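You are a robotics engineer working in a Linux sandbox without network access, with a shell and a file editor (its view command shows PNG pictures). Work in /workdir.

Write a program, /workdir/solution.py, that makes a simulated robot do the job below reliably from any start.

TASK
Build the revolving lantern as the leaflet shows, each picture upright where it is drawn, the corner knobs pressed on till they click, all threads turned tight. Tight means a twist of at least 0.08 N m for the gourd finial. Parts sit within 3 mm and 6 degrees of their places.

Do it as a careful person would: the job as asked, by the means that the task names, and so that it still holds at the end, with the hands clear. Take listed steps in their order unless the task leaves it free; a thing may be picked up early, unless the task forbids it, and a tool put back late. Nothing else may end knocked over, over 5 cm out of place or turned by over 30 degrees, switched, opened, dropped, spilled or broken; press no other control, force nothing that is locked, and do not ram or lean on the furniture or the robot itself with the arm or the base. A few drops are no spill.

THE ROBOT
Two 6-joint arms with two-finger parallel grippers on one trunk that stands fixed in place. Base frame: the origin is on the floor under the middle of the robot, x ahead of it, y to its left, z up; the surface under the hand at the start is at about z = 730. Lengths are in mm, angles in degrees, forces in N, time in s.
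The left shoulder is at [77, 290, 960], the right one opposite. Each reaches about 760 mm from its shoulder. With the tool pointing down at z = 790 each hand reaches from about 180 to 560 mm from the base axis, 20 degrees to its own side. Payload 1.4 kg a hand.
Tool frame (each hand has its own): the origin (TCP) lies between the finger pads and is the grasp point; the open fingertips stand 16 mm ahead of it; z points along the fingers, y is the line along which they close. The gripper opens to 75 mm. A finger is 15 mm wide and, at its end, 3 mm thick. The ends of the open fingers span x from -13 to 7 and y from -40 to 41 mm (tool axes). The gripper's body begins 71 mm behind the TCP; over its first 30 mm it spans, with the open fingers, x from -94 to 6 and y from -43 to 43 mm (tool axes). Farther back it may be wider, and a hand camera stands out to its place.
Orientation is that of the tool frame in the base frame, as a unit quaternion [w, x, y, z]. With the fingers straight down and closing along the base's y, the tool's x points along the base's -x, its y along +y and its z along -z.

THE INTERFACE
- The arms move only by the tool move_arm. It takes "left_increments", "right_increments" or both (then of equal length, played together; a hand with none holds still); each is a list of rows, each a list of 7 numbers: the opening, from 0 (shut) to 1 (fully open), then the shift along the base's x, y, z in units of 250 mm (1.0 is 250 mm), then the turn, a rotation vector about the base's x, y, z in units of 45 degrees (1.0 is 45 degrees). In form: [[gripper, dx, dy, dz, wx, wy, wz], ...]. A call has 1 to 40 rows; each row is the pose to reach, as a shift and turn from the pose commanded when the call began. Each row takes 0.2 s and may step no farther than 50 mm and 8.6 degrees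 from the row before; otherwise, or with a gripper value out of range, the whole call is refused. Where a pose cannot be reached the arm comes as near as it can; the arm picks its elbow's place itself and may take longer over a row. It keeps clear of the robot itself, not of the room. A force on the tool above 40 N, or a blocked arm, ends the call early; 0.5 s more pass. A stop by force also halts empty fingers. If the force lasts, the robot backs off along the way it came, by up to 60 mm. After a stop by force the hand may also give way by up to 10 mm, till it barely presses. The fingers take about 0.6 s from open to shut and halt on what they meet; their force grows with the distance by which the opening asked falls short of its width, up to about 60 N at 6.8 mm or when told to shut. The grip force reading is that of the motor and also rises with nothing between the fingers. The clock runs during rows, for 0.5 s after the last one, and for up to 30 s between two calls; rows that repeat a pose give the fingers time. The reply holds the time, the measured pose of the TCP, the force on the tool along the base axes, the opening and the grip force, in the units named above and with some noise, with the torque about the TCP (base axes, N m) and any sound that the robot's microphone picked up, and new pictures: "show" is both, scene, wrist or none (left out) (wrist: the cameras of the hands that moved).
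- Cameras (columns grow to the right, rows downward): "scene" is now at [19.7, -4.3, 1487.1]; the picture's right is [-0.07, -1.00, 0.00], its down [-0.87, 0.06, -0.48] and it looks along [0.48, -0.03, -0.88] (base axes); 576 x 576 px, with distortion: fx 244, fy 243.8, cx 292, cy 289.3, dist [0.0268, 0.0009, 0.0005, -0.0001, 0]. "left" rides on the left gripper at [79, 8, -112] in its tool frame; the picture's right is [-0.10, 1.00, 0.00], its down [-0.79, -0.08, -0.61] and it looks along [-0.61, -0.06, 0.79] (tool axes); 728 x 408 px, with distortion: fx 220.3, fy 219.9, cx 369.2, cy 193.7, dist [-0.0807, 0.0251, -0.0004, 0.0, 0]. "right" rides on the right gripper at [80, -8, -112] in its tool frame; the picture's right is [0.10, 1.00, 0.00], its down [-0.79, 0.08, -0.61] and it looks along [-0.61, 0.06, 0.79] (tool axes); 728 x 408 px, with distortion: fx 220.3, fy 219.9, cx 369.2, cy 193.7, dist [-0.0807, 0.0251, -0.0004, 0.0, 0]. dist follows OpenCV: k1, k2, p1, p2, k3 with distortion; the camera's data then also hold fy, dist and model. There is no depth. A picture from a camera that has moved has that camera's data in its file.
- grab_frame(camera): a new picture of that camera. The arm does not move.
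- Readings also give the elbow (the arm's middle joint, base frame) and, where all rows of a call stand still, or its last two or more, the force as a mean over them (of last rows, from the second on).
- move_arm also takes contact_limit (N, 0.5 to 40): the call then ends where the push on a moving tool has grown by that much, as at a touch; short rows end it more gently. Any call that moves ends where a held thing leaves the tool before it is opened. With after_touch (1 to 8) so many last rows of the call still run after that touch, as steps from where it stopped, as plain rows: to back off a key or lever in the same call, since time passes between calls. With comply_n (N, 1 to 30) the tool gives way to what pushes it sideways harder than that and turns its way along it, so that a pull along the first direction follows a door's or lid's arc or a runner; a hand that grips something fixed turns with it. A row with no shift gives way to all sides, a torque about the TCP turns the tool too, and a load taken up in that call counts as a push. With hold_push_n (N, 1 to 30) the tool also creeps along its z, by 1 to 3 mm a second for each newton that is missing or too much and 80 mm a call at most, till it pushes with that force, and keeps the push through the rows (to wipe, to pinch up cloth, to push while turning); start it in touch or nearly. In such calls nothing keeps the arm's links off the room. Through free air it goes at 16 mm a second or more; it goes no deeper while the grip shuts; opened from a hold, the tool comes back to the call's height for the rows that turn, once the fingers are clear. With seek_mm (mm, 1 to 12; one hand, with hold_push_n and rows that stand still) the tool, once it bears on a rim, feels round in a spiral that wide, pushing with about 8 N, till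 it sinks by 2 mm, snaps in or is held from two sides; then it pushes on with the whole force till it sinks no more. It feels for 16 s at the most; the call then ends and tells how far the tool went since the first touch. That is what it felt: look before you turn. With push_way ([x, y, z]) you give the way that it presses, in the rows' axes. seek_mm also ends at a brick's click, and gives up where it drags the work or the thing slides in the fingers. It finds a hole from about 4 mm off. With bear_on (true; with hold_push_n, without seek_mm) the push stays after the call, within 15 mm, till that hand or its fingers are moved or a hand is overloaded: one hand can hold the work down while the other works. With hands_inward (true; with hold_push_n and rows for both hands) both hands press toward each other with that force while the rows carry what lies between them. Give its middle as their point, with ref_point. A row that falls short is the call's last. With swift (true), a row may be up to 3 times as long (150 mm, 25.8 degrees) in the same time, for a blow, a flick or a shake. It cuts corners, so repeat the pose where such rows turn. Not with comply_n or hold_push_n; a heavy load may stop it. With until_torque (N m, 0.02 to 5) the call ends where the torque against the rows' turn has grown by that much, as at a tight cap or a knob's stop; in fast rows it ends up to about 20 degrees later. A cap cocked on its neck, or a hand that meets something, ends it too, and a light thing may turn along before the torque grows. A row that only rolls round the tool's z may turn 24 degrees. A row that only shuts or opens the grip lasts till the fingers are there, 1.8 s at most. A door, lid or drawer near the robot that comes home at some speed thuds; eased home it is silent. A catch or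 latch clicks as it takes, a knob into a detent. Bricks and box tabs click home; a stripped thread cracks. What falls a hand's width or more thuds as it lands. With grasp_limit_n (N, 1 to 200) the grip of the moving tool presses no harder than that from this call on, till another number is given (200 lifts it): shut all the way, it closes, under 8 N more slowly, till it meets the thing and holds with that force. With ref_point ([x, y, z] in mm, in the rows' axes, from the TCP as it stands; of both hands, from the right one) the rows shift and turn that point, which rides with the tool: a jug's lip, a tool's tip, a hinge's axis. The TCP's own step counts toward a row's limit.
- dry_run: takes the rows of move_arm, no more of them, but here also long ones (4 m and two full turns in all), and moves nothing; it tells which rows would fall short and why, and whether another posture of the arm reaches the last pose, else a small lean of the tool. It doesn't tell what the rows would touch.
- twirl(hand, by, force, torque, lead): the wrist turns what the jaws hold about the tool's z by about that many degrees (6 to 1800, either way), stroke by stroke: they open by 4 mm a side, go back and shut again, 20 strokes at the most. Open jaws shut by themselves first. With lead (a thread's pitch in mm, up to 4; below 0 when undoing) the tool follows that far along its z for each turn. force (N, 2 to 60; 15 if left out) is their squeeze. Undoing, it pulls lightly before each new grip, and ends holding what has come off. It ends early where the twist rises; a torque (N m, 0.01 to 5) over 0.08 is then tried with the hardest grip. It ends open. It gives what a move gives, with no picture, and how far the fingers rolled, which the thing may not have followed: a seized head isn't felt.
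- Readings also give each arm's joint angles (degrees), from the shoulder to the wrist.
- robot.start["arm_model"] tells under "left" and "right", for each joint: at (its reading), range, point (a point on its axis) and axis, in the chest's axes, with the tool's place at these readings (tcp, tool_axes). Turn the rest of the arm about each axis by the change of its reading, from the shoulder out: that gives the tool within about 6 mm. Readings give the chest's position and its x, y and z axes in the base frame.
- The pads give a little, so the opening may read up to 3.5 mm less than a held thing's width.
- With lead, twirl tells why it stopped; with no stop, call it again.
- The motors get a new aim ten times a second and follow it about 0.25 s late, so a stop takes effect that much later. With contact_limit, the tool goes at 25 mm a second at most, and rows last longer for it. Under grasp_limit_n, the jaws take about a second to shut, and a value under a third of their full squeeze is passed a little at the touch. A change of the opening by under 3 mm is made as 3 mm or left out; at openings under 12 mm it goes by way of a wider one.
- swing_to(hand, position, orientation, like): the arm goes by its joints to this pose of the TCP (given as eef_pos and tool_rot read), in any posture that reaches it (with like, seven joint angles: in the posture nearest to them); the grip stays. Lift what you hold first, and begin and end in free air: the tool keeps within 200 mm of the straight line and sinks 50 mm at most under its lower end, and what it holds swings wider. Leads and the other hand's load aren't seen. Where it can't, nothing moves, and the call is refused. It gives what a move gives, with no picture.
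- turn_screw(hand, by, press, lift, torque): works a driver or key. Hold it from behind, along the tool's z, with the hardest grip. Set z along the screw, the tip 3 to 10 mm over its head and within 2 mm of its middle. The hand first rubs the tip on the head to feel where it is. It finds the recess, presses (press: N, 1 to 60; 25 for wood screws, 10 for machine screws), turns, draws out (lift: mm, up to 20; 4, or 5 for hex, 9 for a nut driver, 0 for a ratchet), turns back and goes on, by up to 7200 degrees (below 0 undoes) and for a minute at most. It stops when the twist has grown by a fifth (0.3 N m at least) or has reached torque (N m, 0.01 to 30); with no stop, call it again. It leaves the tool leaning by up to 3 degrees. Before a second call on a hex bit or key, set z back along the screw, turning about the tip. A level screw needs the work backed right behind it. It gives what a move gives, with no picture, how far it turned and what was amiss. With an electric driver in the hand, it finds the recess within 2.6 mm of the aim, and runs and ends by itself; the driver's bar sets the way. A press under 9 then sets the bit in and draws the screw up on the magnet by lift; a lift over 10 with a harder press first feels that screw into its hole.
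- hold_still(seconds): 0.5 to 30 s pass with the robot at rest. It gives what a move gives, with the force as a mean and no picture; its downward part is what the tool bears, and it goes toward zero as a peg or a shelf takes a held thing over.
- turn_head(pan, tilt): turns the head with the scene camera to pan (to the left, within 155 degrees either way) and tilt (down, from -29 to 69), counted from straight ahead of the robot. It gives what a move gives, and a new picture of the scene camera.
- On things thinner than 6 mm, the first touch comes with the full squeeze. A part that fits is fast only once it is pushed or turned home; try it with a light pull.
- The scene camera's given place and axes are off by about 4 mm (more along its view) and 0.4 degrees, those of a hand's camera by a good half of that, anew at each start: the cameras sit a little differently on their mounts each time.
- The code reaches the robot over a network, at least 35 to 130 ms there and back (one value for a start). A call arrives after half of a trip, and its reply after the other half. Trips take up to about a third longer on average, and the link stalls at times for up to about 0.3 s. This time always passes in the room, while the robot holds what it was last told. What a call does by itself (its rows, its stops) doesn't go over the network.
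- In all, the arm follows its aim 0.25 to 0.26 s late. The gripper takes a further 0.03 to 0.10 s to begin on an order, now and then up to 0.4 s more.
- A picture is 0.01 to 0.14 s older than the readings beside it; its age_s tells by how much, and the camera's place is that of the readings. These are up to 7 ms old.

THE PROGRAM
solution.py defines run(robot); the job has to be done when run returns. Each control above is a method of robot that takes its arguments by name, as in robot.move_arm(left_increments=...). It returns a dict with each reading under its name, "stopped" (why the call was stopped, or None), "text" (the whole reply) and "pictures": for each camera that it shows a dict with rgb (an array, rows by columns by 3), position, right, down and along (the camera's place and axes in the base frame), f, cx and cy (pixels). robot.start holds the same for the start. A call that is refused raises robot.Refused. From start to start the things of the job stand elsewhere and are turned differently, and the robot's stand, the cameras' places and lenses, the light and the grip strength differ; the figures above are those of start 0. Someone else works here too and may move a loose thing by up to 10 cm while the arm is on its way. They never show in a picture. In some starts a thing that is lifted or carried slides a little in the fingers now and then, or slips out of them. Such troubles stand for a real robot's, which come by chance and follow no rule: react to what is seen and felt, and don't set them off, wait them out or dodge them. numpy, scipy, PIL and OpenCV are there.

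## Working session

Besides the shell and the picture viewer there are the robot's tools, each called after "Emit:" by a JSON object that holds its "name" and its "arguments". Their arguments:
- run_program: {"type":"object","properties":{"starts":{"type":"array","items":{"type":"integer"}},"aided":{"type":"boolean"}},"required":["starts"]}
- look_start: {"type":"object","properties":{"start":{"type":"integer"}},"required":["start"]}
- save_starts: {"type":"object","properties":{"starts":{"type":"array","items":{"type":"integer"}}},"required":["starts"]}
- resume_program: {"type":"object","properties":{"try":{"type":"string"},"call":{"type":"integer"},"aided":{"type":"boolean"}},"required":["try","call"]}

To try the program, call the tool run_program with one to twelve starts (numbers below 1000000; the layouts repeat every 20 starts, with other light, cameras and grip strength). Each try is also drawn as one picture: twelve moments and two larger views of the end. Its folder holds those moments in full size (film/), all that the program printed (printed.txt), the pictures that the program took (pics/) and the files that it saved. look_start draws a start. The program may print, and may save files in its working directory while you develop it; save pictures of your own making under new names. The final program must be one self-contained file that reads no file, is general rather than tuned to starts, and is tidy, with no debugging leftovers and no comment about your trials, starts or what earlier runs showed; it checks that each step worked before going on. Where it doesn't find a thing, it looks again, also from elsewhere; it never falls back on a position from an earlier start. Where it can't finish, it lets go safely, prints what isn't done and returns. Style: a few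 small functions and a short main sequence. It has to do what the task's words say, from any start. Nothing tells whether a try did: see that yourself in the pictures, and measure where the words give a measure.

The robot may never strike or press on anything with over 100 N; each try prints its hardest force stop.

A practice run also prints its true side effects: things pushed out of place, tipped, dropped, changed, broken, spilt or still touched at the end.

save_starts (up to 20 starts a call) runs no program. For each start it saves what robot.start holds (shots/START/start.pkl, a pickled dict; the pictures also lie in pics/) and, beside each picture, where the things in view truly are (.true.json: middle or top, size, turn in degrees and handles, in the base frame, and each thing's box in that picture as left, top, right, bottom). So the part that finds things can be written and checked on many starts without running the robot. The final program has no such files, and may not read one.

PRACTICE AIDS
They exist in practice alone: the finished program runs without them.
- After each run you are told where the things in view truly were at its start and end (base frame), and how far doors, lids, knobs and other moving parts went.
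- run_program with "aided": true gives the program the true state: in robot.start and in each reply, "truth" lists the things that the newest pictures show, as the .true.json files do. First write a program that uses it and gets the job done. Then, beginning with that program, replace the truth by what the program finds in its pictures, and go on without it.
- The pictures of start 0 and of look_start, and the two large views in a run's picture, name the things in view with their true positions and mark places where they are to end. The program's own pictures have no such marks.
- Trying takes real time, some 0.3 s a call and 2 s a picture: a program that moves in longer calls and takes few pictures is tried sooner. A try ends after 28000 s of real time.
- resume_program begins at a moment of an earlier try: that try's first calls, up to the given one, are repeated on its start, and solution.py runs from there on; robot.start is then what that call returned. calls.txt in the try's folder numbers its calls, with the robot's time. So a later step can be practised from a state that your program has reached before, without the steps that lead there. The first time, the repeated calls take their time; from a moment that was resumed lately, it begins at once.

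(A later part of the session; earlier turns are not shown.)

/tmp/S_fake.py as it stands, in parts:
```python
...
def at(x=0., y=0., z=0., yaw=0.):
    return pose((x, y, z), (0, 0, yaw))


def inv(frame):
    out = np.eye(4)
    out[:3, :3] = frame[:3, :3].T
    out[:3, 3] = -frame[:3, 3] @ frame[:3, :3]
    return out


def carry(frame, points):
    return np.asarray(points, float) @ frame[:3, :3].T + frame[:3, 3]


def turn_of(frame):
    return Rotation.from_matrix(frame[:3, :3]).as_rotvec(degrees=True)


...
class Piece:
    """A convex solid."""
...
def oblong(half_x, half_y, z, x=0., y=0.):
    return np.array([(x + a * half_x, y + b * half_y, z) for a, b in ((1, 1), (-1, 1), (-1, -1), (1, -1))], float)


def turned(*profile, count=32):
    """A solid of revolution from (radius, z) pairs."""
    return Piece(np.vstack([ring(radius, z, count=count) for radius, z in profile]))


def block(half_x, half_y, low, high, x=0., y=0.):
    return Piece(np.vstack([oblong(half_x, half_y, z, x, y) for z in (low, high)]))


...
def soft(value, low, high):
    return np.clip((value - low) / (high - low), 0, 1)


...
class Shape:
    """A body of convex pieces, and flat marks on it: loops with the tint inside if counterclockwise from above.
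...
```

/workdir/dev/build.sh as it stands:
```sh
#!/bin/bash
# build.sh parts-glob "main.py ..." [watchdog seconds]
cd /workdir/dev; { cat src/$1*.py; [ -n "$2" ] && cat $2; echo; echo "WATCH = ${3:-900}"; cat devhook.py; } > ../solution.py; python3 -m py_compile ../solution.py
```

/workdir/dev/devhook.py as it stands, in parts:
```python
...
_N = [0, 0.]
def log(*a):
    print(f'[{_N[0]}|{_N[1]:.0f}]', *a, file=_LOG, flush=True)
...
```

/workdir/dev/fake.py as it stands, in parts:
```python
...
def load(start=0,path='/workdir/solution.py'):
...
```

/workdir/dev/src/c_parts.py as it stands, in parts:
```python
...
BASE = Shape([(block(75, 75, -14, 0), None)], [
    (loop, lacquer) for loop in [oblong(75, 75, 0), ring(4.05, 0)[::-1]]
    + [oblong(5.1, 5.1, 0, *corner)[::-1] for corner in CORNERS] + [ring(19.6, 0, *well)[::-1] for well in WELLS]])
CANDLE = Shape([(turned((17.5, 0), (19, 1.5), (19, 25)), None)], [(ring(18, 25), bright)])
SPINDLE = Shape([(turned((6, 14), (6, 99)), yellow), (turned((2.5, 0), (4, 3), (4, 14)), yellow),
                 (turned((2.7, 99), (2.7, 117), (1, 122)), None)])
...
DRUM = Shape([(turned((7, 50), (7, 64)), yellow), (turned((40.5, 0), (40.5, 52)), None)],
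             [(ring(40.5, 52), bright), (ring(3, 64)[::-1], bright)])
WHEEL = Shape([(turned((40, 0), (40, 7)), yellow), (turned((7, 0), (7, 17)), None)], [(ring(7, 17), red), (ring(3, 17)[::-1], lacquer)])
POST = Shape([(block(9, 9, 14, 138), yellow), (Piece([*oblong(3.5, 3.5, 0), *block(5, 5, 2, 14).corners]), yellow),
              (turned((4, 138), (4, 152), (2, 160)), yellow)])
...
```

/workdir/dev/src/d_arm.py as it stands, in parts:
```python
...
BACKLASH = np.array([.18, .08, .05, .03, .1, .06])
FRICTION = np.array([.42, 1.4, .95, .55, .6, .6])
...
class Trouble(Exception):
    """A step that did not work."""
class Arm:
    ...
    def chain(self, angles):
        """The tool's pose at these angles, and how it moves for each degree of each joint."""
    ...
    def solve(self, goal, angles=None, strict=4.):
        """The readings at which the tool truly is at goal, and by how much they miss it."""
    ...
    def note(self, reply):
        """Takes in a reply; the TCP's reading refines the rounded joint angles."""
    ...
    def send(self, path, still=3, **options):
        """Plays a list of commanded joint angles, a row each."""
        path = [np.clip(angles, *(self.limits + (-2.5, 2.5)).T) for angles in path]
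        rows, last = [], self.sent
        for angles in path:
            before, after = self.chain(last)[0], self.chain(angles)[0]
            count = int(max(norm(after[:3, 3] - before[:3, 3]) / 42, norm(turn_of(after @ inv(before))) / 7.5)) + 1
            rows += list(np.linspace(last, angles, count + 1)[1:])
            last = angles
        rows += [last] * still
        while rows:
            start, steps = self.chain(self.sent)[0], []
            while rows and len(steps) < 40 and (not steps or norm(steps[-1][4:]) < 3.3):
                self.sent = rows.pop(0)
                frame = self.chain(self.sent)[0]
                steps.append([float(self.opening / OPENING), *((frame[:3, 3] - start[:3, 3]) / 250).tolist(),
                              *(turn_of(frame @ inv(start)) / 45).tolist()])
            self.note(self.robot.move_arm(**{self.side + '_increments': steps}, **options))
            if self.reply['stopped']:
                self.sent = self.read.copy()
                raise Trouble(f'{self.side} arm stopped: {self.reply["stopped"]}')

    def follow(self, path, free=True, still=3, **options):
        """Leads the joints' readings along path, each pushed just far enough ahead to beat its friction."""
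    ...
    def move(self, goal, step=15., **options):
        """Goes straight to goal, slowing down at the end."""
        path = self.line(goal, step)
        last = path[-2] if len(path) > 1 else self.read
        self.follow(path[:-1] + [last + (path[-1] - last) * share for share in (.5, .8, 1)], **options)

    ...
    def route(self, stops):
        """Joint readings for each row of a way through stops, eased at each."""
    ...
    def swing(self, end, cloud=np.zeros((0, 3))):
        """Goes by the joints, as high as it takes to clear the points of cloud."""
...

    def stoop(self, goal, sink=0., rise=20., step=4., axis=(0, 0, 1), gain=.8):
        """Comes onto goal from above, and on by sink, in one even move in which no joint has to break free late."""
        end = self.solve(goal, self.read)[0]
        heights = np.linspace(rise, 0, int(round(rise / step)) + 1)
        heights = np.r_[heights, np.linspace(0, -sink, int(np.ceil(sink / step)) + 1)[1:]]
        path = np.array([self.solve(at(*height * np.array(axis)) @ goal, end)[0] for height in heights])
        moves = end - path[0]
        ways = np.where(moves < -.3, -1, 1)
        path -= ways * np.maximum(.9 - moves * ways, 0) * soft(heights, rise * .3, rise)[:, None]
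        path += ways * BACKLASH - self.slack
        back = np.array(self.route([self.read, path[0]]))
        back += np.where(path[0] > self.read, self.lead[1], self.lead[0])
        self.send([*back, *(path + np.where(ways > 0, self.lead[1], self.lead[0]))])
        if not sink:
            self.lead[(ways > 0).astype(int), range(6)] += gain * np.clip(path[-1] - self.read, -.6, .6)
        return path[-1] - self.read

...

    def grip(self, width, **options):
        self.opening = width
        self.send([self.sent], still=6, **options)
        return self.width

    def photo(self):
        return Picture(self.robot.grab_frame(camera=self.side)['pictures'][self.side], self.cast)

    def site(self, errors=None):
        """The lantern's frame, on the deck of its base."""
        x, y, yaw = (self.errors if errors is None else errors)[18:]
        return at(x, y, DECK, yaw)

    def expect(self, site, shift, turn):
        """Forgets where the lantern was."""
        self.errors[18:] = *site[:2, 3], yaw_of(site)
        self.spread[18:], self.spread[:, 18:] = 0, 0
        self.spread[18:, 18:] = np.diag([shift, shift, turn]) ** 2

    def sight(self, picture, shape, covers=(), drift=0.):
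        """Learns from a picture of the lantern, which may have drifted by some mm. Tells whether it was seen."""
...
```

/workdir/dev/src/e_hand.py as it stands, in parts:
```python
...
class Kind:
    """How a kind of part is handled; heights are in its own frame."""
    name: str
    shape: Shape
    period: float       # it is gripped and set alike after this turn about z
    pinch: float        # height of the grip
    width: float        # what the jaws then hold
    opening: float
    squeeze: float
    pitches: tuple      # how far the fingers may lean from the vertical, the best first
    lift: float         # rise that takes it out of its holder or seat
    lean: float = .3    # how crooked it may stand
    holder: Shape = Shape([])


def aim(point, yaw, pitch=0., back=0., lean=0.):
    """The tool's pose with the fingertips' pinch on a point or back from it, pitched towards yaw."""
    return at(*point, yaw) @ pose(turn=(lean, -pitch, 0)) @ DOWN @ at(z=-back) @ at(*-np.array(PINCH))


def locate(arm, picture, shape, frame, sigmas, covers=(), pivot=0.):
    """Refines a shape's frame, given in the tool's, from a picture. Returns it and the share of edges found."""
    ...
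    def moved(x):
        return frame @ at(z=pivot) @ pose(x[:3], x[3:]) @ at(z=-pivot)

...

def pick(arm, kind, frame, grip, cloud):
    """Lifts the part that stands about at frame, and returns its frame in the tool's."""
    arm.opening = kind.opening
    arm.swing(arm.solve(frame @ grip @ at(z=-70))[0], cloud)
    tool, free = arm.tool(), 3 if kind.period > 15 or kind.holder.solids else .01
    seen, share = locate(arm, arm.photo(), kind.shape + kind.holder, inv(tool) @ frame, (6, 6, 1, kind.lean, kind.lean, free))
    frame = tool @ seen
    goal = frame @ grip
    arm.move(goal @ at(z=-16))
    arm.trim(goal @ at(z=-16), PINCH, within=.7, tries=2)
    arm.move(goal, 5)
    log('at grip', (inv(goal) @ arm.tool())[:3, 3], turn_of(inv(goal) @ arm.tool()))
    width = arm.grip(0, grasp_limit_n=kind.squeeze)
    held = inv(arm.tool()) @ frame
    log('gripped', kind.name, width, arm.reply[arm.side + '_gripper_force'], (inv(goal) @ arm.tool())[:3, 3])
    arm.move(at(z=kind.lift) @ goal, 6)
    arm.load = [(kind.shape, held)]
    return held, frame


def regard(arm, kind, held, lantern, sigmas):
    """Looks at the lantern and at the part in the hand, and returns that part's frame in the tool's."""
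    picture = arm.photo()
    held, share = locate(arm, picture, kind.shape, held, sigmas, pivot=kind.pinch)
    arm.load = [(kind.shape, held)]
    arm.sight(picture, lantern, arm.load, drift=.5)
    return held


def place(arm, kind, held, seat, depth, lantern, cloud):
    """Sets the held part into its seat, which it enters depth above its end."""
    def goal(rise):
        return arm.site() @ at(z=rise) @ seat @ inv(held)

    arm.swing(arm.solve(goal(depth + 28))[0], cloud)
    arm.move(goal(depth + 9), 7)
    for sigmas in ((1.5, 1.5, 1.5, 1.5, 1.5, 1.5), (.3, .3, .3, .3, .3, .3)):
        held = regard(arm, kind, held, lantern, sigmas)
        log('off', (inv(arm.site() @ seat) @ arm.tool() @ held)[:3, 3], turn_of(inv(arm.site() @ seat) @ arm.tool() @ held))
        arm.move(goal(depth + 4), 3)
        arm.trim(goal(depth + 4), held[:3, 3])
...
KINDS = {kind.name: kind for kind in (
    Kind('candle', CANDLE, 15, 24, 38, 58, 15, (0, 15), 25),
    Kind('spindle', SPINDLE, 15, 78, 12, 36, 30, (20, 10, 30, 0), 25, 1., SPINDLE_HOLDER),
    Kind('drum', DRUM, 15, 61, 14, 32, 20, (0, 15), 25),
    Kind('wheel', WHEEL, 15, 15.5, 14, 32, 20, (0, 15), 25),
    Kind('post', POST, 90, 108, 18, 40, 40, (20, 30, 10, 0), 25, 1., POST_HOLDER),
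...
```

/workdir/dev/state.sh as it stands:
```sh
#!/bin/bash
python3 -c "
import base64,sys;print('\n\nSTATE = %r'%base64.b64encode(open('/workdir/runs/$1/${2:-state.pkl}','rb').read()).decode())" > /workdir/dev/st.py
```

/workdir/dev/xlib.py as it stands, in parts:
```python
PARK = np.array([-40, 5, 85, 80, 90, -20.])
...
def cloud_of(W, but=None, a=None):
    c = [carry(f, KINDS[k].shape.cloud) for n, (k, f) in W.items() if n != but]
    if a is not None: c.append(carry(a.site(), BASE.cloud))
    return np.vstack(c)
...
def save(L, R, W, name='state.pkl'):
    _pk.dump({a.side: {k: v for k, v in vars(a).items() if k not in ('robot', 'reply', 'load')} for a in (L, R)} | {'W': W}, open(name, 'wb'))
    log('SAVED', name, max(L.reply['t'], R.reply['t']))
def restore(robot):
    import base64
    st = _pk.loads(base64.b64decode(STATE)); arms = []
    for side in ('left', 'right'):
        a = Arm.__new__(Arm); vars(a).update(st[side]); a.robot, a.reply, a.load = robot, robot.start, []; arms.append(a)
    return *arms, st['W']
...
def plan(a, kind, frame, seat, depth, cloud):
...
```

View /tmp/a.png

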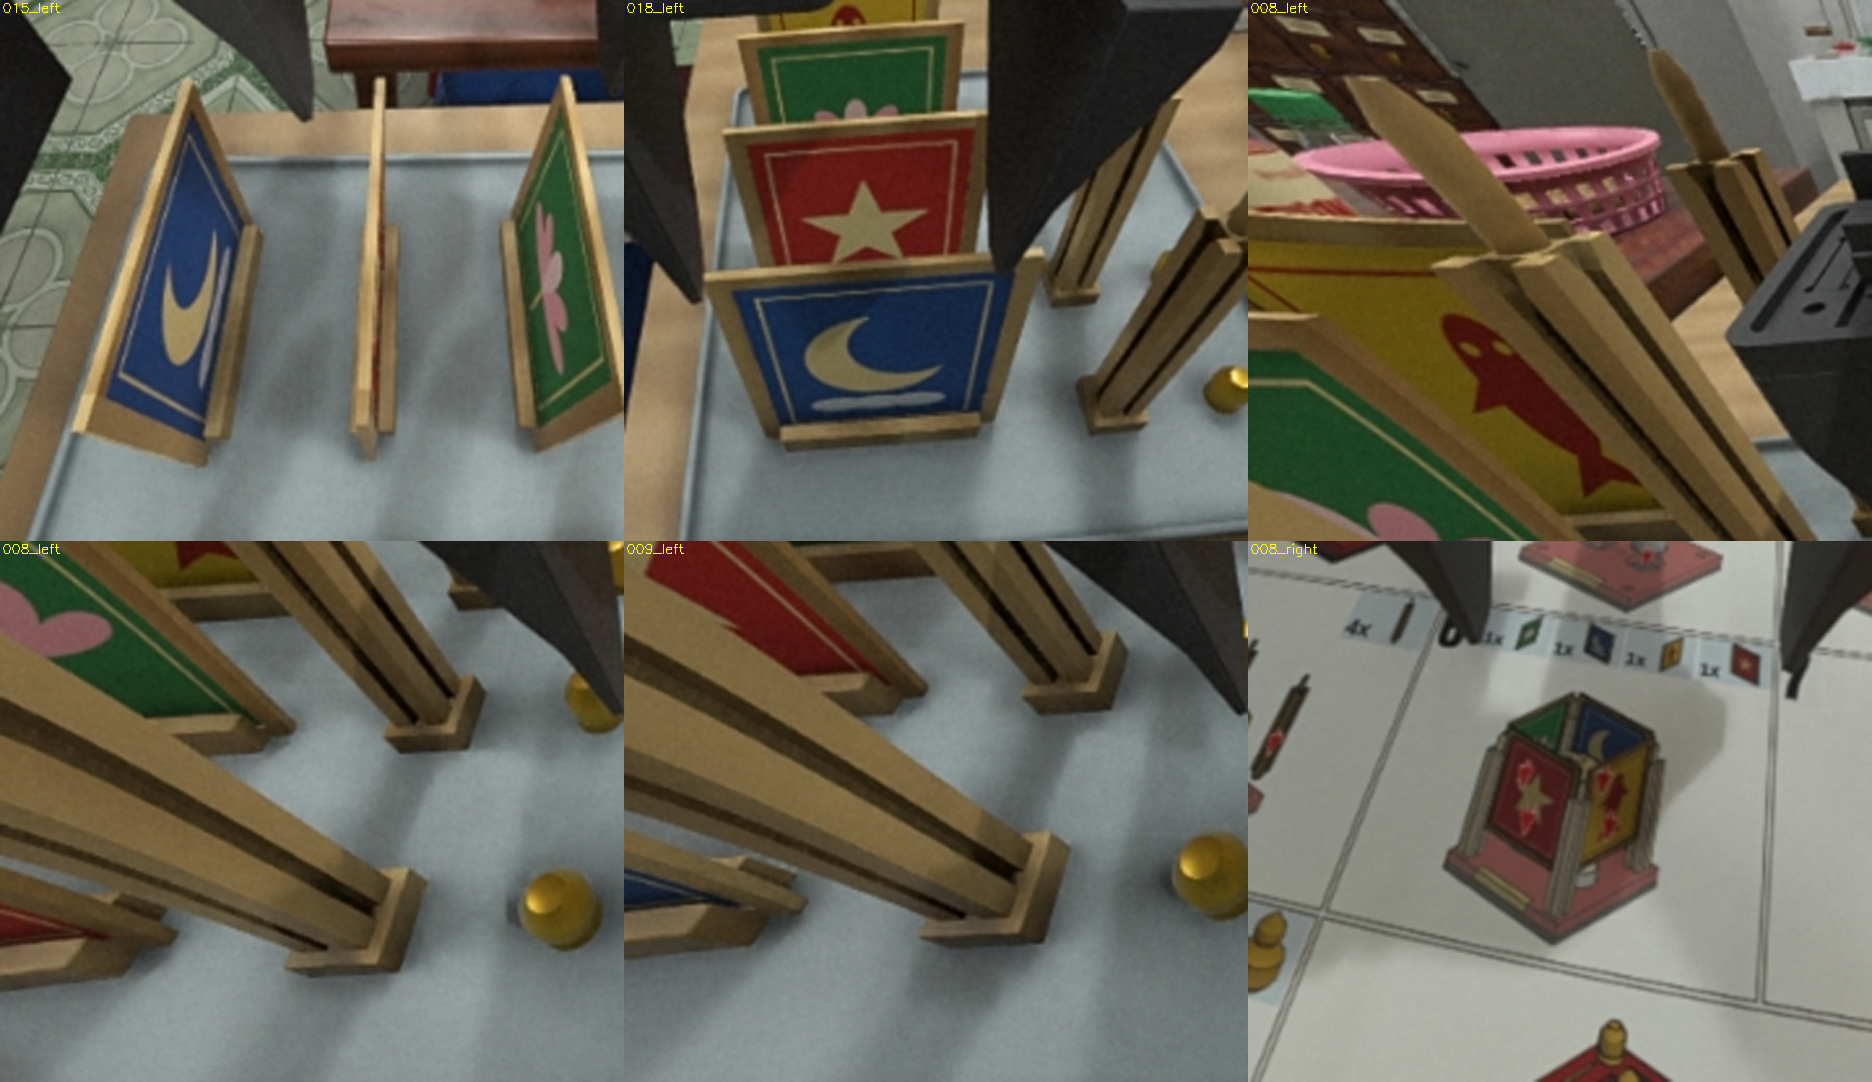

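```bash
cd /workdir; grep -h TEXT runs/*/log.txt | sed 's/^\[[^]]*\]//' | sed 's/[0-9.-]\+/N/g' | sort | uniq -c | sort -rn | head -20; grep -h -i "reach" runs/*/log.txt runs/*/printed.txt | cut -c1-600 | head -5; cat runs/012_start0/log.txt | cut -c1-200 | head -90; head -5 runs/012_start0/calls.txt | cut -c1-300
```

```text
     16     TEXT move_arm right joints allow a turn about the tool's z of: [N, N]
      6     TEXT move_arm left joints allow a turn about the tool's z of: [N, N]
      3     TEXT move_arm left hand out of reach, approached as far as the arm can: row N (row N: the arm would meet the robot's body; short by N mm and N degrees)
[90|272]    TEXT move_arm left hand out of reach, approached as far as the arm can: row 16 (row 16: the arm would meet the robot's body; short by 6.0 mm and 1.0 degrees)
[92|273]    TEXT move_arm left hand out of reach, approached as far as the arm can: row 2 (row 2: the arm would meet the robot's body; short by 5.0 mm and 0.0 degrees)
[95|280]    TEXT move_arm left hand out of reach, approached as far as the arm can: row 16 (row 16: the arm would meet the robot's body; short by 6.0 mm and 1.0 degrees)
UNREACH [350, 170, 880] 16.14739246498221
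[0|0] ===== candle0
[0|0] plan candle [67.42  0.   30.   30.  ]
[0|0] swing right 22 52 0 13
[2|94] locate 0.67 [ 2.06 -6.51  0.5   0.02 -0.02 -0.  ]
[6|102] at grip [ 0.59 -0.48  0.74] [0.23 0.09 0.04]
[7|105] gripped candle 36.5 12.8 [ 0.76 -0.65  1.52]
[8|108] swing right 22 25 0 16
[11|115] locate 0.86 [-0.4  -0.54 -0.21  0.11 -0.49  0.05]
[11|115] sight right 0.86 [ -0.59   0.27   0.44   0.48  -0.75  -1.01  -3.14  -1.     2.1   -0.21  -0.14  -0.08  -0.01   0.02   0.03   0.03   0.1    0.   339.72 -56.4    0.1 ]
[11|115] off [ 1.19  0.89 22.62] [ 0.17 -0.88  0.18]
[16|124] trimmed [-0.35  0.71 15.2 ] [-0.03 -0.32 -0.  ]
[17|124] locate 0.83 [ 0.07 -0.08  0.03 -0.   -0.07  0.  ]
[17|124] sight right 0.86 [ -0.58   0.32   0.38   0.5   -0.73  -0.96  -3.09  -1.     2.12  -0.22  -0.15  -0.09  -0.01   0.04  -0.01  -0.08   0.08  -0.01 339.6  -56.25  -0.04]
[17|124] off [ 0.4   1.2  15.05] [ 0.05 -0.48  0.12]
[22|132] trimmed [ 0.44  1.16 18.22] [-0.12 -0.24 -0.02]
[23|136] down [-0.53  1.46  1.48] [-0.01  0.09  0.17]
[24|138] press [-0.52  1.49  1.18  0.01  0.08  0.17] [0.1, 0.4, 6.6]
[25|140] press [-0.7   1.36  0.77 -0.03  0.12  0.17] [-0.2, -0.7, 8.5]
[26|141] press [-0.71  1.35  0.6  -0.03  0.13  0.17] [-0.3, 0.0, 10.5]
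[27|141] locate 0.87 [-0.04 -0.3   0.65 -0.57 -0.63  0.1 ]
[27|141] sight right 0.86 [ -0.57   0.28   0.43   0.49  -0.73  -0.92  -3.09  -1.     2.12  -0.22  -0.16  -0.1   -0.    -0.07   0.     0.07   0.05  -0.   339.58 -56.12  -0.07]
[27|141] seen [-0.96  0.52  2.15 -0.61 -0.45  0.27]
[31|148] sight right 0.86 [ -0.56   0.28   0.43   0.49  -0.72  -0.9   -3.08  -1.     2.12  -0.22  -0.17  -0.1   -0.01   0.    -0.01  -0.02   0.04   0.01 339.38 -56.19   0.08]
[31|148] locate 1.0 [-0.88 -0.1   4.53  0.04 -0.37 -0.  ]
[31|148] SAVED state31.pkl 148.3
[31|148] ===== candle1
[31|148] plan candle [ 68.15   0.   150.    60.  ]
[31|148] swing right 22 46 0 14
[33|153] locate 0.97 [ 3.94 -6.01  0.46 -0.    0.   -0.  ]
[37|162] at grip [0.77 0.36 0.45] [-0.09  0.03  0.12]
[38|165] gripped candle 36.8 14.2 [1.12 1.09 1.58]
[39|168] swing right 22 26 0 14
[42|174] locate 0.7 [-1.02 -0.49 -0.13  0.02 -0.85 -0.1 ]
[42|174] sight right 0.8 [ -0.56   0.3    0.39   0.52  -0.72  -0.91  -3.08  -1.     2.2   -0.22  -0.17  -0.1    0.02   0.11   0.05  -0.02   0.03  -0.03 339.35 -56.36  -0.11]
[42|174] off [-3.62 -2.4  21.21] [-0.18 -0.54  0.41]
[44|178] trimmed [ 0.15  0.19 16.75] [ 0.23 -0.39 -0.11]
[45|178] locate 0.72 [ 0.04 -0.04 -0.05  0.01 -0.03  0.  ]
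[45|178] sight right 0.81 [ -0.56   0.32   0.36   0.54  -0.71  -0.92  -3.08  -1.     2.27  -0.21  -0.17  -0.1    0.01   0.11   0.04  -0.02   0.01  -0.   339.28 -56.57  -0.11]
[45|178] off [-0.1   0.3  16.74] [ 0.23 -0.4  -0.13]
[48|184] trimmed [-0.08  0.1  16.75] [ 0.11 -0.35  0.13]
[49|187] down [ 0.29 -0.17  0.71] [ 0.06 -0.14  0.02]
[50|189] press [ 0.26 -0.14  0.5   0.08 -0.12  0.02] [-0.9, 0.2, 7.5]
[51|191] press [ 0.43 -0.3   0.1   0.04 -0.16  0.02] [-0.6, -0.4, 10.6]
[52|192] press [ 0.33 -0.24 -0.04  0.06 -0.14  0.02] [-1.7, -0.5, 11.6]
[53|192] locate 0.7 [-0.   -0.04  0.08  0.33 -0.1   0.06]
[53|192] sight right 0.8 [ -0.56   0.3    0.39   0.52  -0.7   -0.89  -3.12  -0.98   2.21  -0.2   -0.18  -0.11  -0.    -0.03   0.03   0.07   0.11   0.01 339.47 -56.35  -0.07]
[53|192] seen [ 0.81  0.    0.88  0.51 -0.28 -0.01]
[57|199] sight right 0.74 [ -0.56   0.29   0.42   0.51  -0.7   -0.89  -3.13  -0.98   2.21  -0.2   -0.18  -0.11   0.01   0.03   0.01  -0.02   0.01   0.   339.52 -56.74  -0.04]
[57|199] locate 0.95 [ 1.27 -0.33  4.07  0.21  0.77 -0.04]
[57|199] SAVED state57.pkl 199.0
[57|199] ===== spindle0
[57|199] plan spindle [ 1.1 20.  60.  30. ]
[57|199] swing right 22 26 886 23
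[59|206] locate 0.84 [ 5.44 -8.46 -0.51  0.28 -1.44 -1.05]
[63|214] at grip [ 1.38 -0.19  0.24] [-0.04  0.44  0.07]
[64|217] gripped spindle 11.0 26.3 [ 3.24 -0.07  1.16]
[65|220] swing right 16 17 892 27
[68|229] locate 0.93 [ 0.18 -0.34 -0.51 -0.18  0.49  0.07]
[68|229] sight right 0.73 [ -0.56   0.28   0.47   0.48  -0.71  -0.91  -3.16  -1.     2.14  -0.2   -0.18  -0.11   0.02   0.05   0.06   0.06  -0.01  -0.03 339.7  -56.67  -0.28]
[68|229] off [ 0.25 -1.81 23.68] [-0.29  0.24  0.16]
[73|238] trimmed [-0.03 -0.42 17.56] [ 0.08 -0.05  0.02]
[74|238] locate 0.95 [ 0.01 -0.01 -0.02 -0.01 -0.03 -0.  ]
[74|238] sight right 0.73 [ -0.56   0.28   0.48   0.47  -0.71  -0.9   -3.18  -1.01   2.08  -0.19  -0.18  -0.11  -0.01   0.03   0.05   0.06  -0.    -0.01 339.68 -56.37  -0.35]
[74|238] off [ 0.33 -0.66 17.63] [ 0.09 -0.07  0.03]
[79|246] trimmed [ 0.86  2.3  18.14] [ 0.6  -0.14  0.04]
[80|250] down [0.17 0.16 0.89] [ 0.2  -0.01  0.04]
[81|252] press [ 0.17  0.29  0.61  0.21 -0.    0.04] [-0.2, 0.4, 9.8]
[82|254] press [ 1.47  3.93  0.39  0.93 -0.26  0.03] [-0.6, 0.0, 9.5]
[83|255] press [ 2.03  5.64 -0.11  1.26 -0.37  0.03] [-2.4, -3.1, 12.1]
[84|255] locate 0.84 [-0.27 -0.48 -0.59 -0.36  0.47  0.  ]
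[84|255] sight right 0.67 [ -0.57   0.3    0.47   0.46  -0.72  -0.95  -3.25  -0.98   1.95  -0.18  -0.19  -0.12  -0.02  -0.07  -0.01   0.07   0.06  -0.04 339.79 -55.9   -0.4 ]
[84|255] seen [ 1.95  4.91  0.06  1.01 -0.02  0.13]
[88|262] sight right 0.76 [ -0.57   0.29   0.48   0.46  -0.72  -0.92  -3.25  -0.99   1.97  -0.18  -0.19  -0.12   0.02   0.01   0.02   0.01  -0.05   0.02 340.46 -56.22  -0.41]
[88|262] locate 0.78 [-0.    0.22  0.39  0.14  0.31  0.01]
[88|262] SAVED state88.pkl 261.9
[88|262] ===== post0
[88|262] swing right 22 23 0 20
[89|267] plan post [  6.07  30.    90.   270.  ]
[89|267] swing left 22 23 0 18
[90|272]    TEXT move_arm left hand out of reach, approached as far as the arm can: row 16 (row 16: the arm would meet the robot's body; short by 6.0 mm and 1.0 degrees)
[91|272] locate 0.68 [-0.43  6.81  0.09  0.05  0.29 -0.69]
[92|273]    TEXT move_arm left hand out of reach, approached as far as the arm can: row 2 (row 2: the arm would meet the robot's body; short by 5.0 mm and 0.0 degrees)
[95|280]    TEXT move_arm left hand out of reach, approached as far as the arm can: row 16 (row 16: the arm would meet the robot's body; short by 6.0 mm and 1.0 degrees)
[95|280] at grip [-19.03  20.43 -56.34] [-4.16  6.73 -0.93]
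[96|283] gripped post 0.0 19.9 [-19.15  20.42 -55.91]
[97|286] swing left -8 -8 1120 22
[97|286] Traceback (most recent call last):
  File "solution.py", line 898, in run
    _run(_Robot(robot))
    ~~~~^^^^^^^^^^^^^^^
1 4.6 s move_arm
2 8.1 s move_arm
3 8.2 s grab_frame
4 13.1 s move_arm
5 13.3 s grab_frame
```

```bash
cd /workdir/dev; cp -r src /tmp/src_old; python3 - <<'E'
import re
p='src/d_arm.py';s=open(p).read()
a=s.index('    def stoop(');b=s.index('    def grip(')
s=s[:a]+'''    def stoop(self, goal, sink=0., rise=20., axis=(0, 0, 1)):
        """Comes onto goal along axis, and on by sink, in one even move in which no joint has to break free late."""
        end = self.solve(goal, self.read)[0]
        heights = np.r_[np.arange(rise, 24, -10), np.arange(20, 0, -4), np.linspace(0, -sink, int(np.ceil(sink / 4)) + 1)]
        path = np.array([self.solve(at(*height * np.array(axis)) @ goal, end)[0] for height in heights])
        moves = end - path[0]
        ways = np.where(moves < -.3, -1, 1)
        path -= ways * np.maximum(.9 - moves * ways, 0) * soft(heights, rise * .35, rise)[:, None]
        path += ways * BACKLASH - self.slack
        back = np.array(self.route([self.read, path[0]]))
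        back += np.where(path[0] > self.read, self.lead[1], self.lead[0])
        self.send([*back, *(path + np.where(ways > 0, self.lead[1], self.lead[0]))])
        if not sink:
            self.lead[(ways > 0).astype(int), range(6)] += .3 * np.clip(path[-1] - self.read, -.6, .6)

    def rebase(self):
        """Makes the commanded pose a known one again, after the robot has changed it by itself."""
        self.sent = self.read.copy()
        frame = self.chain(self.sent)[0]
        self.note(self.robot.swing_to(hand=self.side, position=frame[:3, 3].tolist(), like=np.insert(self.sent, 2, 0).tolist(),
                                      orientation=np.roll(Rotation.from_matrix(frame[:3, :3]).as_quat(), 1).tolist()))

'''+s[b:]
s=s.replace('''            if self.reply['stopped']:
                self.sent = self.read.copy()
                raise Trouble(f'{self.side} arm stopped: {self.reply["stopped"]}')
''','''            hitch = self.reply['stopped'] or 'out of reach' in self.reply['text'] and 'out of reach'
            if hitch:
                self.rebase()
                raise Trouble(f'{self.side} arm stopped: {hitch}')
''')
open(p,'w').write(s)
p='src/c_parts.py';s=open(p).read()
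s=s.replace("turned((6, 14), (6, 99)), yellow), (turned((2.5, 0), (4, 3), (4, 14))","turned((6, 12), (6, 99)), yellow), (turned((2.5, 0), (4, 3), (4, 12))")
s=s.replace("block(9, 9, 14, 138), yellow), (Piece([*oblong(3.5, 3.5, 0), *block(5, 5, 2, 14).corners])","block(9, 9, 12, 138), yellow), (Piece([*oblong(3.5, 3.5, 0), *block(5, 5, 2, 12).corners])")
open(p,'w').write(s)
p='src/e_hand.py';s=open(p).read()
a=s.index('def pick(');b=s.index('KINDS =')
s=s[:a]+'''def pick(arm, kind, frame, grip, cloud):
    """Lifts the part that stands about at frame, and returns its frame in the tool's."""
    arm.opening = kind.opening
    arm.swing(arm.solve(frame @ grip @ at(z=-70))[0], cloud)
    tool, free = arm.tool(), 3 if kind.period > 15 or kind.holder.solids else .01
    seen, share = locate(arm, arm.photo(), kind.shape + kind.holder, inv(tool) @ frame, (6, 6, 1, kind.lean, kind.lean, free))
    frame = tool @ seen
    goal = frame @ grip
    arm.stoop(goal, rise=70, axis=-goal[:3, 2])
    log('at grip', (inv(goal) @ arm.tool())[:3, 3], turn_of(inv(goal) @ arm.tool()))
    width = arm.grip(0, grasp_limit_n=kind.squeeze)
    held = inv(arm.tool()) @ frame
    held[1, 3] -= carry(held, (0, 0, kind.pinch))[1]
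    log('gripped', kind.name, width, arm.reply[arm.side + '_gripper_force'], (inv(goal) @ arm.tool())[:3, 3])
    arm.move(at(z=kind.lift) @ goal, 6)
    arm.load = [(kind.shape, held)]
    return held, frame


def regard(arm, kind, held, lantern, sigmas):
    """Looks at the lantern and at the part in the hand, and returns that part's frame in the tool's."""
    picture = arm.photo()
    held, share = locate(arm, picture, kind.shape, held, sigmas, [(lantern, inv(arm.tool()) @ arm.site())], kind.pinch)
    arm.load = [(kind.shape, held)]
    arm.sight(picture, lantern, arm.load, drift=.5)
    return held


def place(arm, kind, held, seat, depth, lantern, cloud):
    """Sets the held part into its seat, which it enters depth above its end."""
    def goal(rise):
        return arm.site() @ at(z=rise) @ seat @ inv(held)

    def miss():
        return inv(arm.site() @ seat) @ arm.tool() @ held

    arm.swing(arm.solve(goal(depth + 28))[0], cloud)
    held = regard(arm, kind, held, lantern, (1.2, 1.2, 1, .8, .8, .8))
    for attempt in range(4):
        aimed = goal(depth + 6)
        arm.stoop(aimed)
        slip = carry(arm.tool() @ held, kind.tip) - carry(aimed @ held, kind.tip)
        held = regard(arm, kind, held, lantern, (.5, .5, .5, .4, .4, .4))
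        log('hover', slip, miss()[:3, 3], turn_of(miss()))
        arm.stoop(at(*-.5 * slip[:2]) @ goal(depth), depth + 3, rise=24)
        log('down', miss()[:3, 3], turn_of(miss()), arm.reply[arm.side + '_ft_force'])
        if miss()[2, 3] < 4:
            break
        held = regard(arm, kind, held, lantern, (1, 1, 1, 1, 1, 1))
        log('stuck', miss()[:3, 3], turn_of(miss()))
        arm.move(at(z=14) @ arm.tool(), 4)
    else:
        raise Trouble('stuck')
    return held


'''+s[b:]
s=s.replace("    holder: Shape = Shape([])\n","    holder: Shape = Shape([])\n    tip: tuple = (0, 0, 0)\n")
s=s.replace("Kind('drum', DRUM, 15, 61, 14, 32, 20, (0, 15), 25)","Kind('drum', DRUM, 15, 61, 14, 32, 20, (0, 15), 25, tip=(0, 0, 50))")
open(p,'w').write(s)
E
cat > x7.py <<'E'
JOBS = [('candle0', at(33, 0, -12), 12), ('candle1', at(-33, 0, -12), 12), ('spindle0', at(0, 0, -12), 12), ('drum0', at(0, 0, 37), 23), ('wheel0', at(0, 0, 101), 9),
        ('post0', at(60, -60, -12), 12), ('post1', at(-60, -60, -12), 12), ('post2', at(60, 60, -12), 12), ('post3', at(-60, 60, -12), 12)]
def run(robot):
    L, R, W = restore(robot); lantern = BASE
    for name, seat, depth in JOBS:
        if name not in W:
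            lantern = lantern + KINDS[name[:-1]].shape.moved(seat, name[:-1] == 'post'); continue
        k, frame = W.pop(name); kind = KINDS[k]; a, o = (R, L) if frame[1, 3] < 0 else (L, R); log('=====', name)
        cloud = np.vstack([cloud_of(W), carry(a.site(), lantern.cloud)])
        if name == 'post0':
            R.swing(PARK, cloud); R.rebase(); log('rebased', R.sent - R.read); L.expect(L.site(), 2, 1)
        grip, seat = plan(a, kind, frame, seat, depth, cloud)
        held, frame = pick(a, kind, frame, grip, np.vstack([cloud, carry(frame, kind.shape.cloud)]))
        held = place(a, kind, held, seat, depth, lantern, cloud)
        a.follow([a.read], free=False)
        a.load = []; a.grip(kind.opening); a.move(a.tool() @ at(z=-70))
        pic = a.photo(); a.sight(pic, lantern, [(kind.shape, inv(a.tool()) @ a.site() @ seat)], drift=1)
        locate(a, pic, kind.shape, inv(a.tool()) @ a.site() @ seat, (1, 1, 3, 1, 1, 1), [(lantern, inv(a.tool()) @ a.site())])
        lantern = lantern + kind.shape.moved(seat, k == 'post')
        save(L, R, W, f'state{_N[0]}.pkl')
    L.swing(PARK, cloud)
E
./state.sh 012_start0 state88.pkl; ./build.sh '[a-e]' "st.py xlib.py x7.py" 900; python3 - <<'E'
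import pickle,sys
sys.path.insert(0,'/workdir/dev')
print(pickle.load(open('/workdir/runs/012_start0/state88.pkl','rb'))['W'].keys())
E
wc -l /workdir/runs/012_start0/calls.txt; sed -n '120,126p' /workdir/runs/012_start0/calls.txt; sed -n '86,90p' /workdir/runs/012_start0/calls.txt
```

```text
dict_keys(['post0', 'post1', 'post2', 'post3', 'star', 'carp', 'moon', 'lotus', 'drum0', 'wheel0', 'roof0', 'knob0', 'knob1', 'knob2', 'knob3', 'finial0'])
132 /workdir/runs/012_start0/calls.txt
120 257.0 s move_arm
121 259.2 s move_arm
122 261.9 s move_arm
123 262.0 s grab_frame
124 267.4 s move_arm
125 271.5 s move_arm
126 271.6 s grab_frame
86 190.6 s move_arm
87 192.4 s move_arm
88 192.5 s grab_frame
89 194.1 s move_arm
90 196.3 s move_arm
```

Emit:
{"name": "resume_program", "arguments": {"try": "012_start0", "call": 123}}

```text
start 0: the program ran to its end; ended at 403 s after 57 calls; force stops 0; side effects: lt post0 is still touched; picture: runs/015_start0/film.png
truly, at the start (base frame, mm): lantern base middle [406.0, -85.0, 742.0], turned 6.0 degrees; bamboo post middle [246.0, 216.0, 816.0], turned -91.0 degrees; bamboo post middle [316.0, 215.0, 816.0], turned -91.0 degrees; bamboo post middle [386.0, 214.0, 816.0], turned -91.0 degrees; bamboo post middle [456.0, 213.0, 816.0], turned -91.0 degrees; red star panel middle [321.0, 325.0, 798.0], turned -91.0 degrees; yellow carp panel middle [460.0, 323.0, 798.0], turned -91.0 degrees; blue moon panel middle [251.0, 326.0, 798.0], turned -91.0 degrees; green lotus panel middle [390.0, 324.0, 798.0], turned -91.0 degrees; tin candle middle [260.0, -290.0, 749.0], turned -90.0 degrees; tin candle middle [260.0, -365.0, 749.0], turned -90.0 degrees; lantern spindle middle [260.0, -430.0, 797.0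], turned -90.0 degrees; paper shadow drum middle [470.0, -300.0, 768.0], turned -90.0 degrees; foil vane wheel middle [357.0, -300.0, 744.0], turned -90.0 degrees; lantern roof middle [433.0, -445.0, 751.0], turned -90.0 degrees; corner knob middle [245.0, 158.0, 747.0], turned -91.0 degrees
truly, at the end (base frame, mm): lantern base middle [344.0, -56.0, 742.0], turned 0.0 degrees; bamboo post middle [406.0, -112.0, 845.0], turned -88.0 degrees; bamboo post middle [316.0, 215.0, 816.0], turned -91.0 degrees; red star panel middle [321.0, 325.0, 798.0], turned -91.0 degrees; blue moon panel middle [251.0, 326.0, 798.0], turned -91.0 degrees; tin candle middle [377.0, -55.0, 755.0], turned 0.0 degrees; tin candle middle [310.0, -57.0, 755.0], turned -90.0 degrees; lantern spindle middle [318.0, -6.0, 760.0], turned 39.0 degrees; paper shadow drum middle [304.0, -51.0, 792.0], turned -114.0 degrees; foil vane wheel middle [417.0, -47.0, 764.0], turned 76.0 degrees; lantern roof middle [433.0, -445.0, 751.0], turned -90.0 degrees; corner knob middle [245.0, 158.0, 747.0], turned -91.0 degrees; corner knob middle [315.0, 157.0, 747.0], turned -91.0 degrees; corner knob middle [385.0, 156.0, 747.0], turned -91.0 degrees; corner knob middle [455.0, 155.0, 747.0], turned -91.0 degrees; gourd finial middle [260.0, -493.0, 753.0], turned -90.0 degrees
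recent call last):
  File "solution.py", line 916, in run
    _run(_Robot(robot))
    ~~~~^^^^^^^^^^^^^^^
  File "solution.py", line 865, in run
    held = place(a, kind, held, seat, depth, lantern, cloud)
  File "solution.py", line 749, in place
    raise Trouble('stuck')
<run_path>.Trouble: stuck
```

```bash
cd /workdir; cut -c1-190 runs/015_start0/log.txt | sed 's/\(sight [a-z]* [0-9.]*\) \[.* \([-0-9.]* *[-0-9.]* *[-0-9.]*\)\]/\1 \2/' | head -70; cd dev; python3 fits.py 015 all 8 240
```

```text
[0|0] ===== drum0
[0|0] plan drum [ 4.07  0.   90.    0.  ]
[0|0] swing right 21 24 920 21
[2|268] locate 0.79 [ 2.97 -5.82 -0.09  0.11 -0.01  0.  ]
[3|272] at grip [-1.46  1.59 -1.52] [ 0.03 -0.39 -0.34]
[4|275] gripped drum 13.5 16.2 [-1.18  1.38 -1.22]
[5|278] swing right -18 -17 904 15
[7|282] locate 0.5 [ 0.55  0.78 -0.83  0.63 -0.46 -0.03]
[7|282] sight right 0.78 -0.17
[9|285] locate 0.16 [-0.04  0.37  0.38 -0.04 -0.05  0.01]
[9|285] sight right 0.78 -0.16
[9|285] hover [10.46 -4.64  6.36] [ 5.14 13.89 35.95] [ 2.56 -0.47  0.02]
[10|290] down [-4.18 -7.4  -4.6 ] [-0.15 -0.09 -0.03] [1.0, 0.1, 1.8]
[14|296] sight right 0.68 
[14|296] locate 0.05 [ 0.51  0.68  0.83 -0.7   0.47  0.  ]
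[14|296] SAVED state14.pkl 296.5
[14|296] ===== wheel0
[14|296] plan wheel [  8.22   0.    90.   120.  ]
[14|296] swing right 22 33 0 11
[16|300] locate 0.83 [ 2.93 -5.53 -1.53 -0.19 -0.15  0.  ]
[17|305] at grip [1.89 3.29 1.84] [-0.34  0.23 -0.08]
[18|308] gripped wheel 13.5 16.7 [2.72 3.   3.19]
[19|311] swing right 22 23 862 25
[21|317] locate 0.74 [ 0.12 -0.31  0.4   0.11 -0.37  0.04]
[21|317] sight right 0.8 -0.02
[23|320] locate 0.76 [ 0.11  0.1   0.04 -0.06 -0.17  0.02]
[23|320] sight right 0.82 0.17
[23|320] hover [-1.88  0.57 -1.41] [-1.85  0.39 12.72] [-0.19  0.33 -0.28]
[24|324] down [ 0.96  1.52 -2.85] [ 0.06 -0.14  0.1 ] [-0.6, -0.6, 1.5]
[28|331] sight right 0.68 0.16
[28|331] locate 0.08 [ 1.63 -0.24 -5.88 -0.61 -0.1   0.03]
[28|331] SAVED state28.pkl 330.7
[28|331] ===== post0
[28|331] swing right 22 49 0 23
[30|338] rebased [-0.08 -0.05 -0.    0.06 -0.11  0.1 ]
[30|338] plan post [  8.99  30.     0.   270.  ]
[30|338] swing left 22 31 0 19
[32|343] locate 0.71 [-2.75  7.03 -0.05 -0.91  0.42 -0.81]
[33|347] at grip [ 2.25 -1.67  1.75] [ 0.69  0.17 -0.43]
[34|350] gripped post 17.5 34.2 [ 1.62 -0.37  2.37]
[35|353] swing left 21 6 1096 33
[37|361] locate 0.7 [ 0.96  0.77  0.04 -0.42 -0.3  -0.08]
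[37|361] sight left 0.36 -0.63
[39|365] locate 0.79 [ 0.04  0.03 -0.28 -0.03  0.01 -0.04]
[39|365] sight left 0.3 -0.61
[39|365] hover [ 0.4  -0.36 -3.15] [ 0.38  0.38 14.57] [ 0.02 -0.    0.11]
[40|369] down [ 9.46  1.34 10.6 ] [ 0.34 -1.51  0.48] [4.4, -3.5, 9.7]
[41|369] locate 0.67 [-0.4  -0.02  0.17 -0.95  1.1   0.84]
[41|369] sight left 0.28 -0.64
[41|369] stuck [ 7.02 -0.51 10.72] [-0.63 -0.42  1.32]
[44|375] locate 0.62 [-0.05 -0.03  0.   -0.05  0.15 -0.04]
[44|375] sight left 0.33 -0.91
[44|375] hover [-1.24 -2.59  1.83] [ 2.26 -1.34 19.83] [ 0.17 -0.14 -0.05]
[45|379] down [ 6.32 -1.21 10.55] [ 0.02 -1.1   0.3 ] [2.7, -1.2, 7.4]
[46|379] locate 0.61 [-0.63 -0.01 -0.54 -0.32  1.1  -0.31]
[46|379] sight left 0.38 -0.91
[46|379] stuck [ 3.63 -1.83  9.97] [-0.3  -0.01 -0.02]
[49|385] locate 0.62 [-0.09 -0.   -0.02  0.05  0.14 -0.05]
[49|385] sight left 0.38 -0.57
[49|385] hover [-1.93 -2.12  1.13] [ 1.78 -1.82 19.11] [ 0.12 -0.12 -0.25]
[50|390] down [ 6.93 -0.06  9.94] [ 0.18 -0.96  0.2 ] [2.8, -1.7, 7.6]
[51|390] locate 0.62 [-0.45 -0.13  0.26 -0.36  1.02 -0.5 ]
[51|390] sight left 0.41 -0.75
[51|390] stuck [ 4.55 -0.86 10.17] [-0.18  0.07 -0.3 ]
[54|396] locate 0.57 [-0.06  0.01  0.12 -0.09  0.13 -0.06]
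[54|396] sight left 0.44 -0.84
[54|396] hover [-2.96 -1.52 -0.35] [ 1.24 -3.11 17.77] [-0.2   0.29 -0.39]
[55|400] down [ 6.97 -0.55  9.04] [ 0.17 -0.88  0.26] [1.7, -0.6, 6.6]
[56|400] locate 0.55 [-0.1  -0.05  0.58 -0.51  0.41 -0.34]
[56|400] sight left 0.42 -0.68
```

View /tmp/a.png

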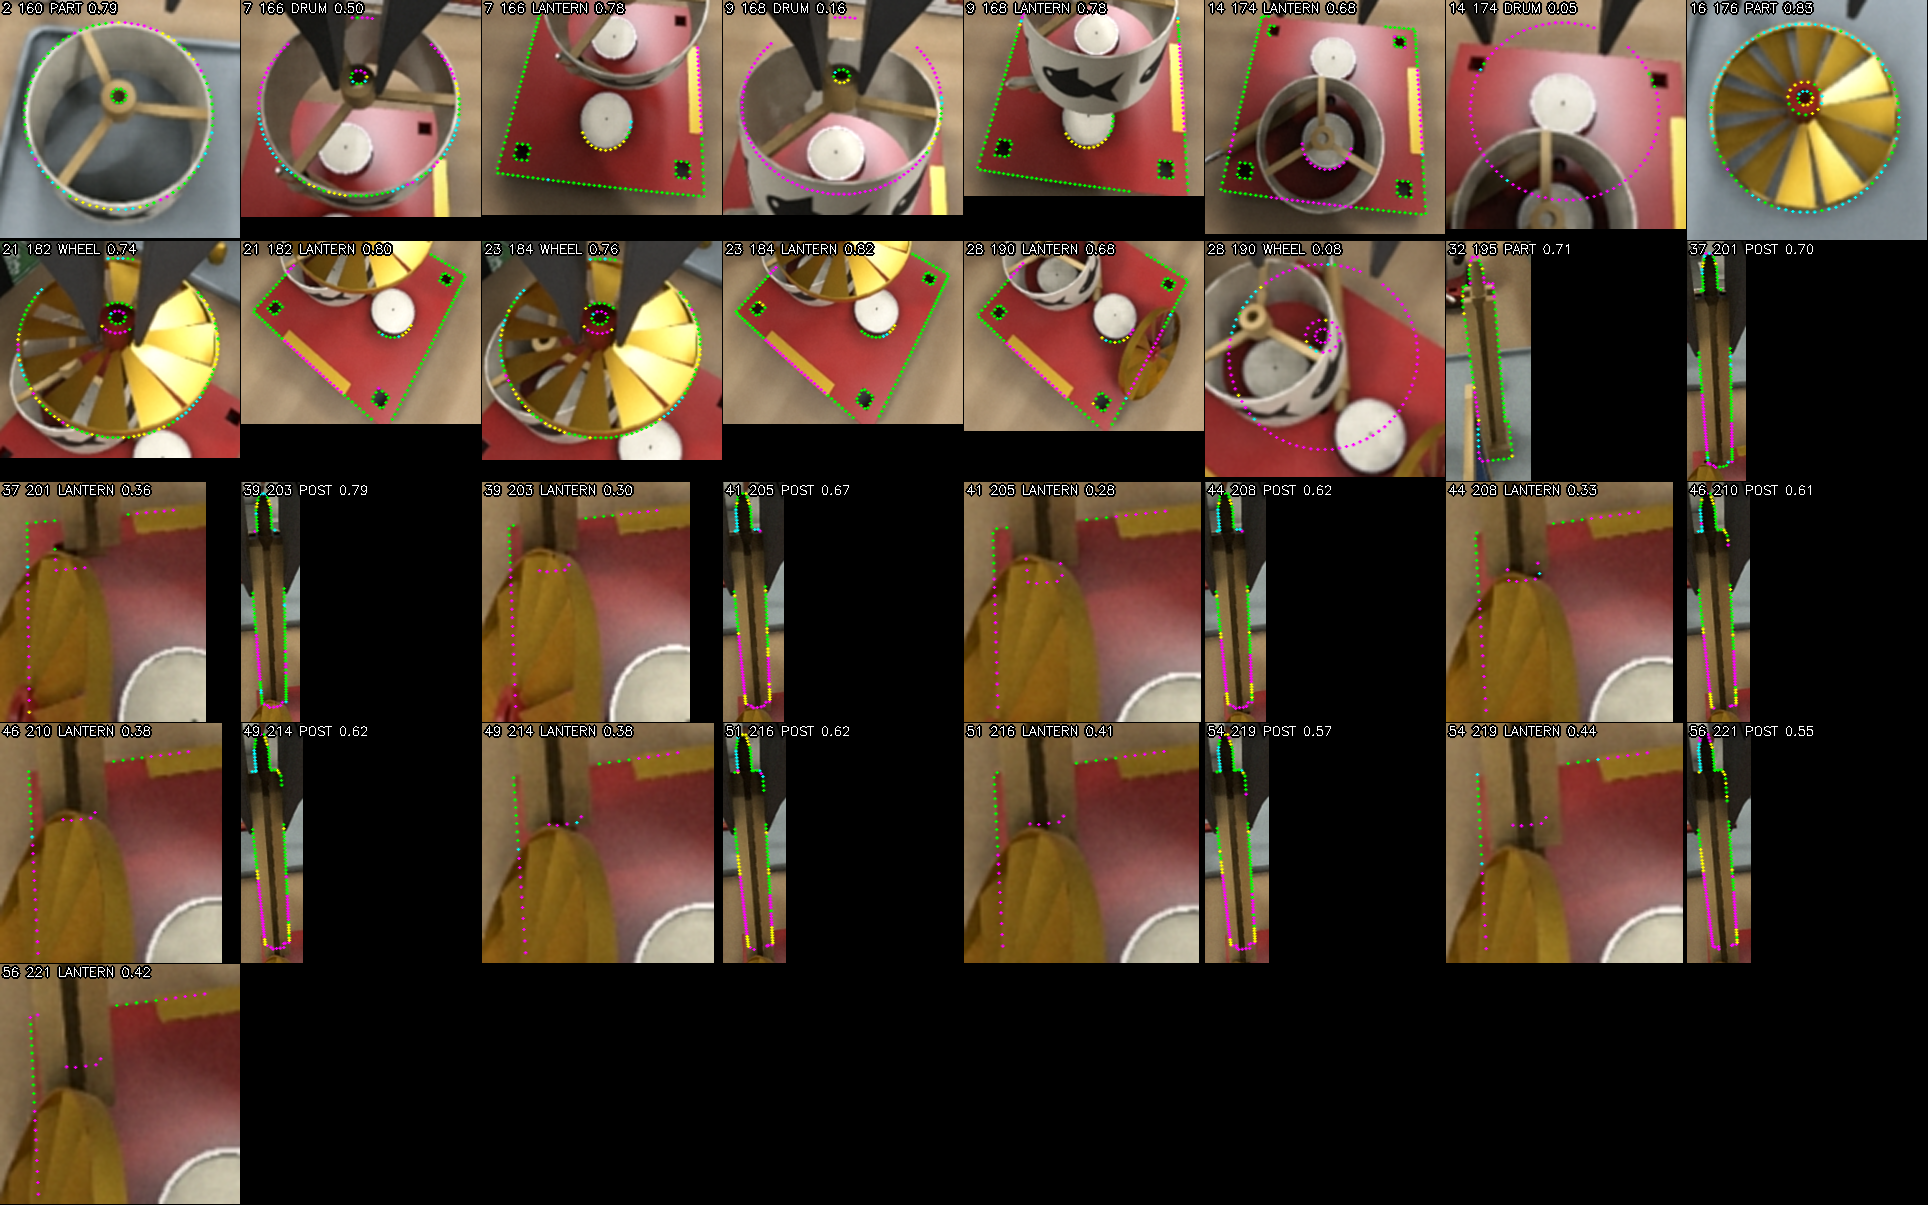

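```bash
cd /workdir/dev; cat > x8.py <<'E'
def run(robot):
    L, R, W = restore(robot); cloud = cloud_of(W); rng = np.random.default_rng(1); out = []
    for a, g in ((L, aim((400, -60, 900), -20, 25)), (R, aim((340, -55, 860), 30, 0))):
        q0 = a.solve(g)[0]; a.swing(q0, cloud)
        for amp, rows in ((1, 1), (1.5, 1), (2.5, 1), (1.5, 3), (2.5, 3), (2.5, 6), (4, 3)):
            res = []
            for k in range(12):
                q = q0 + rng.normal(size=6) * .5; way = np.array([1, 1, 1, 1, 1, 1]) * rng.choice([-1, 1], 6); way[2] = way[1] ; way[3] = -way[1]
                lead = way * FRICTION
                back = q - way * amp
                a.send([back + np.sign(back - a.read) * FRICTION] * 3 + [back + way * amp * (i + 1) / rows + lead for i in range(rows)])
                res.append((way, a.sent - a.read, a.read.copy())); out.append((a.side, amp, rows, way, a.sent.copy(), a.read.copy()))
        a.swing(PARK, cloud)
    _pk.dump(out, open('steps.pkl', 'wb'))
E
./state.sh 009_start0; ./build.sh '[a-e]' "st.py xlib.py x8.py" 900
```

```text
(no output)
```

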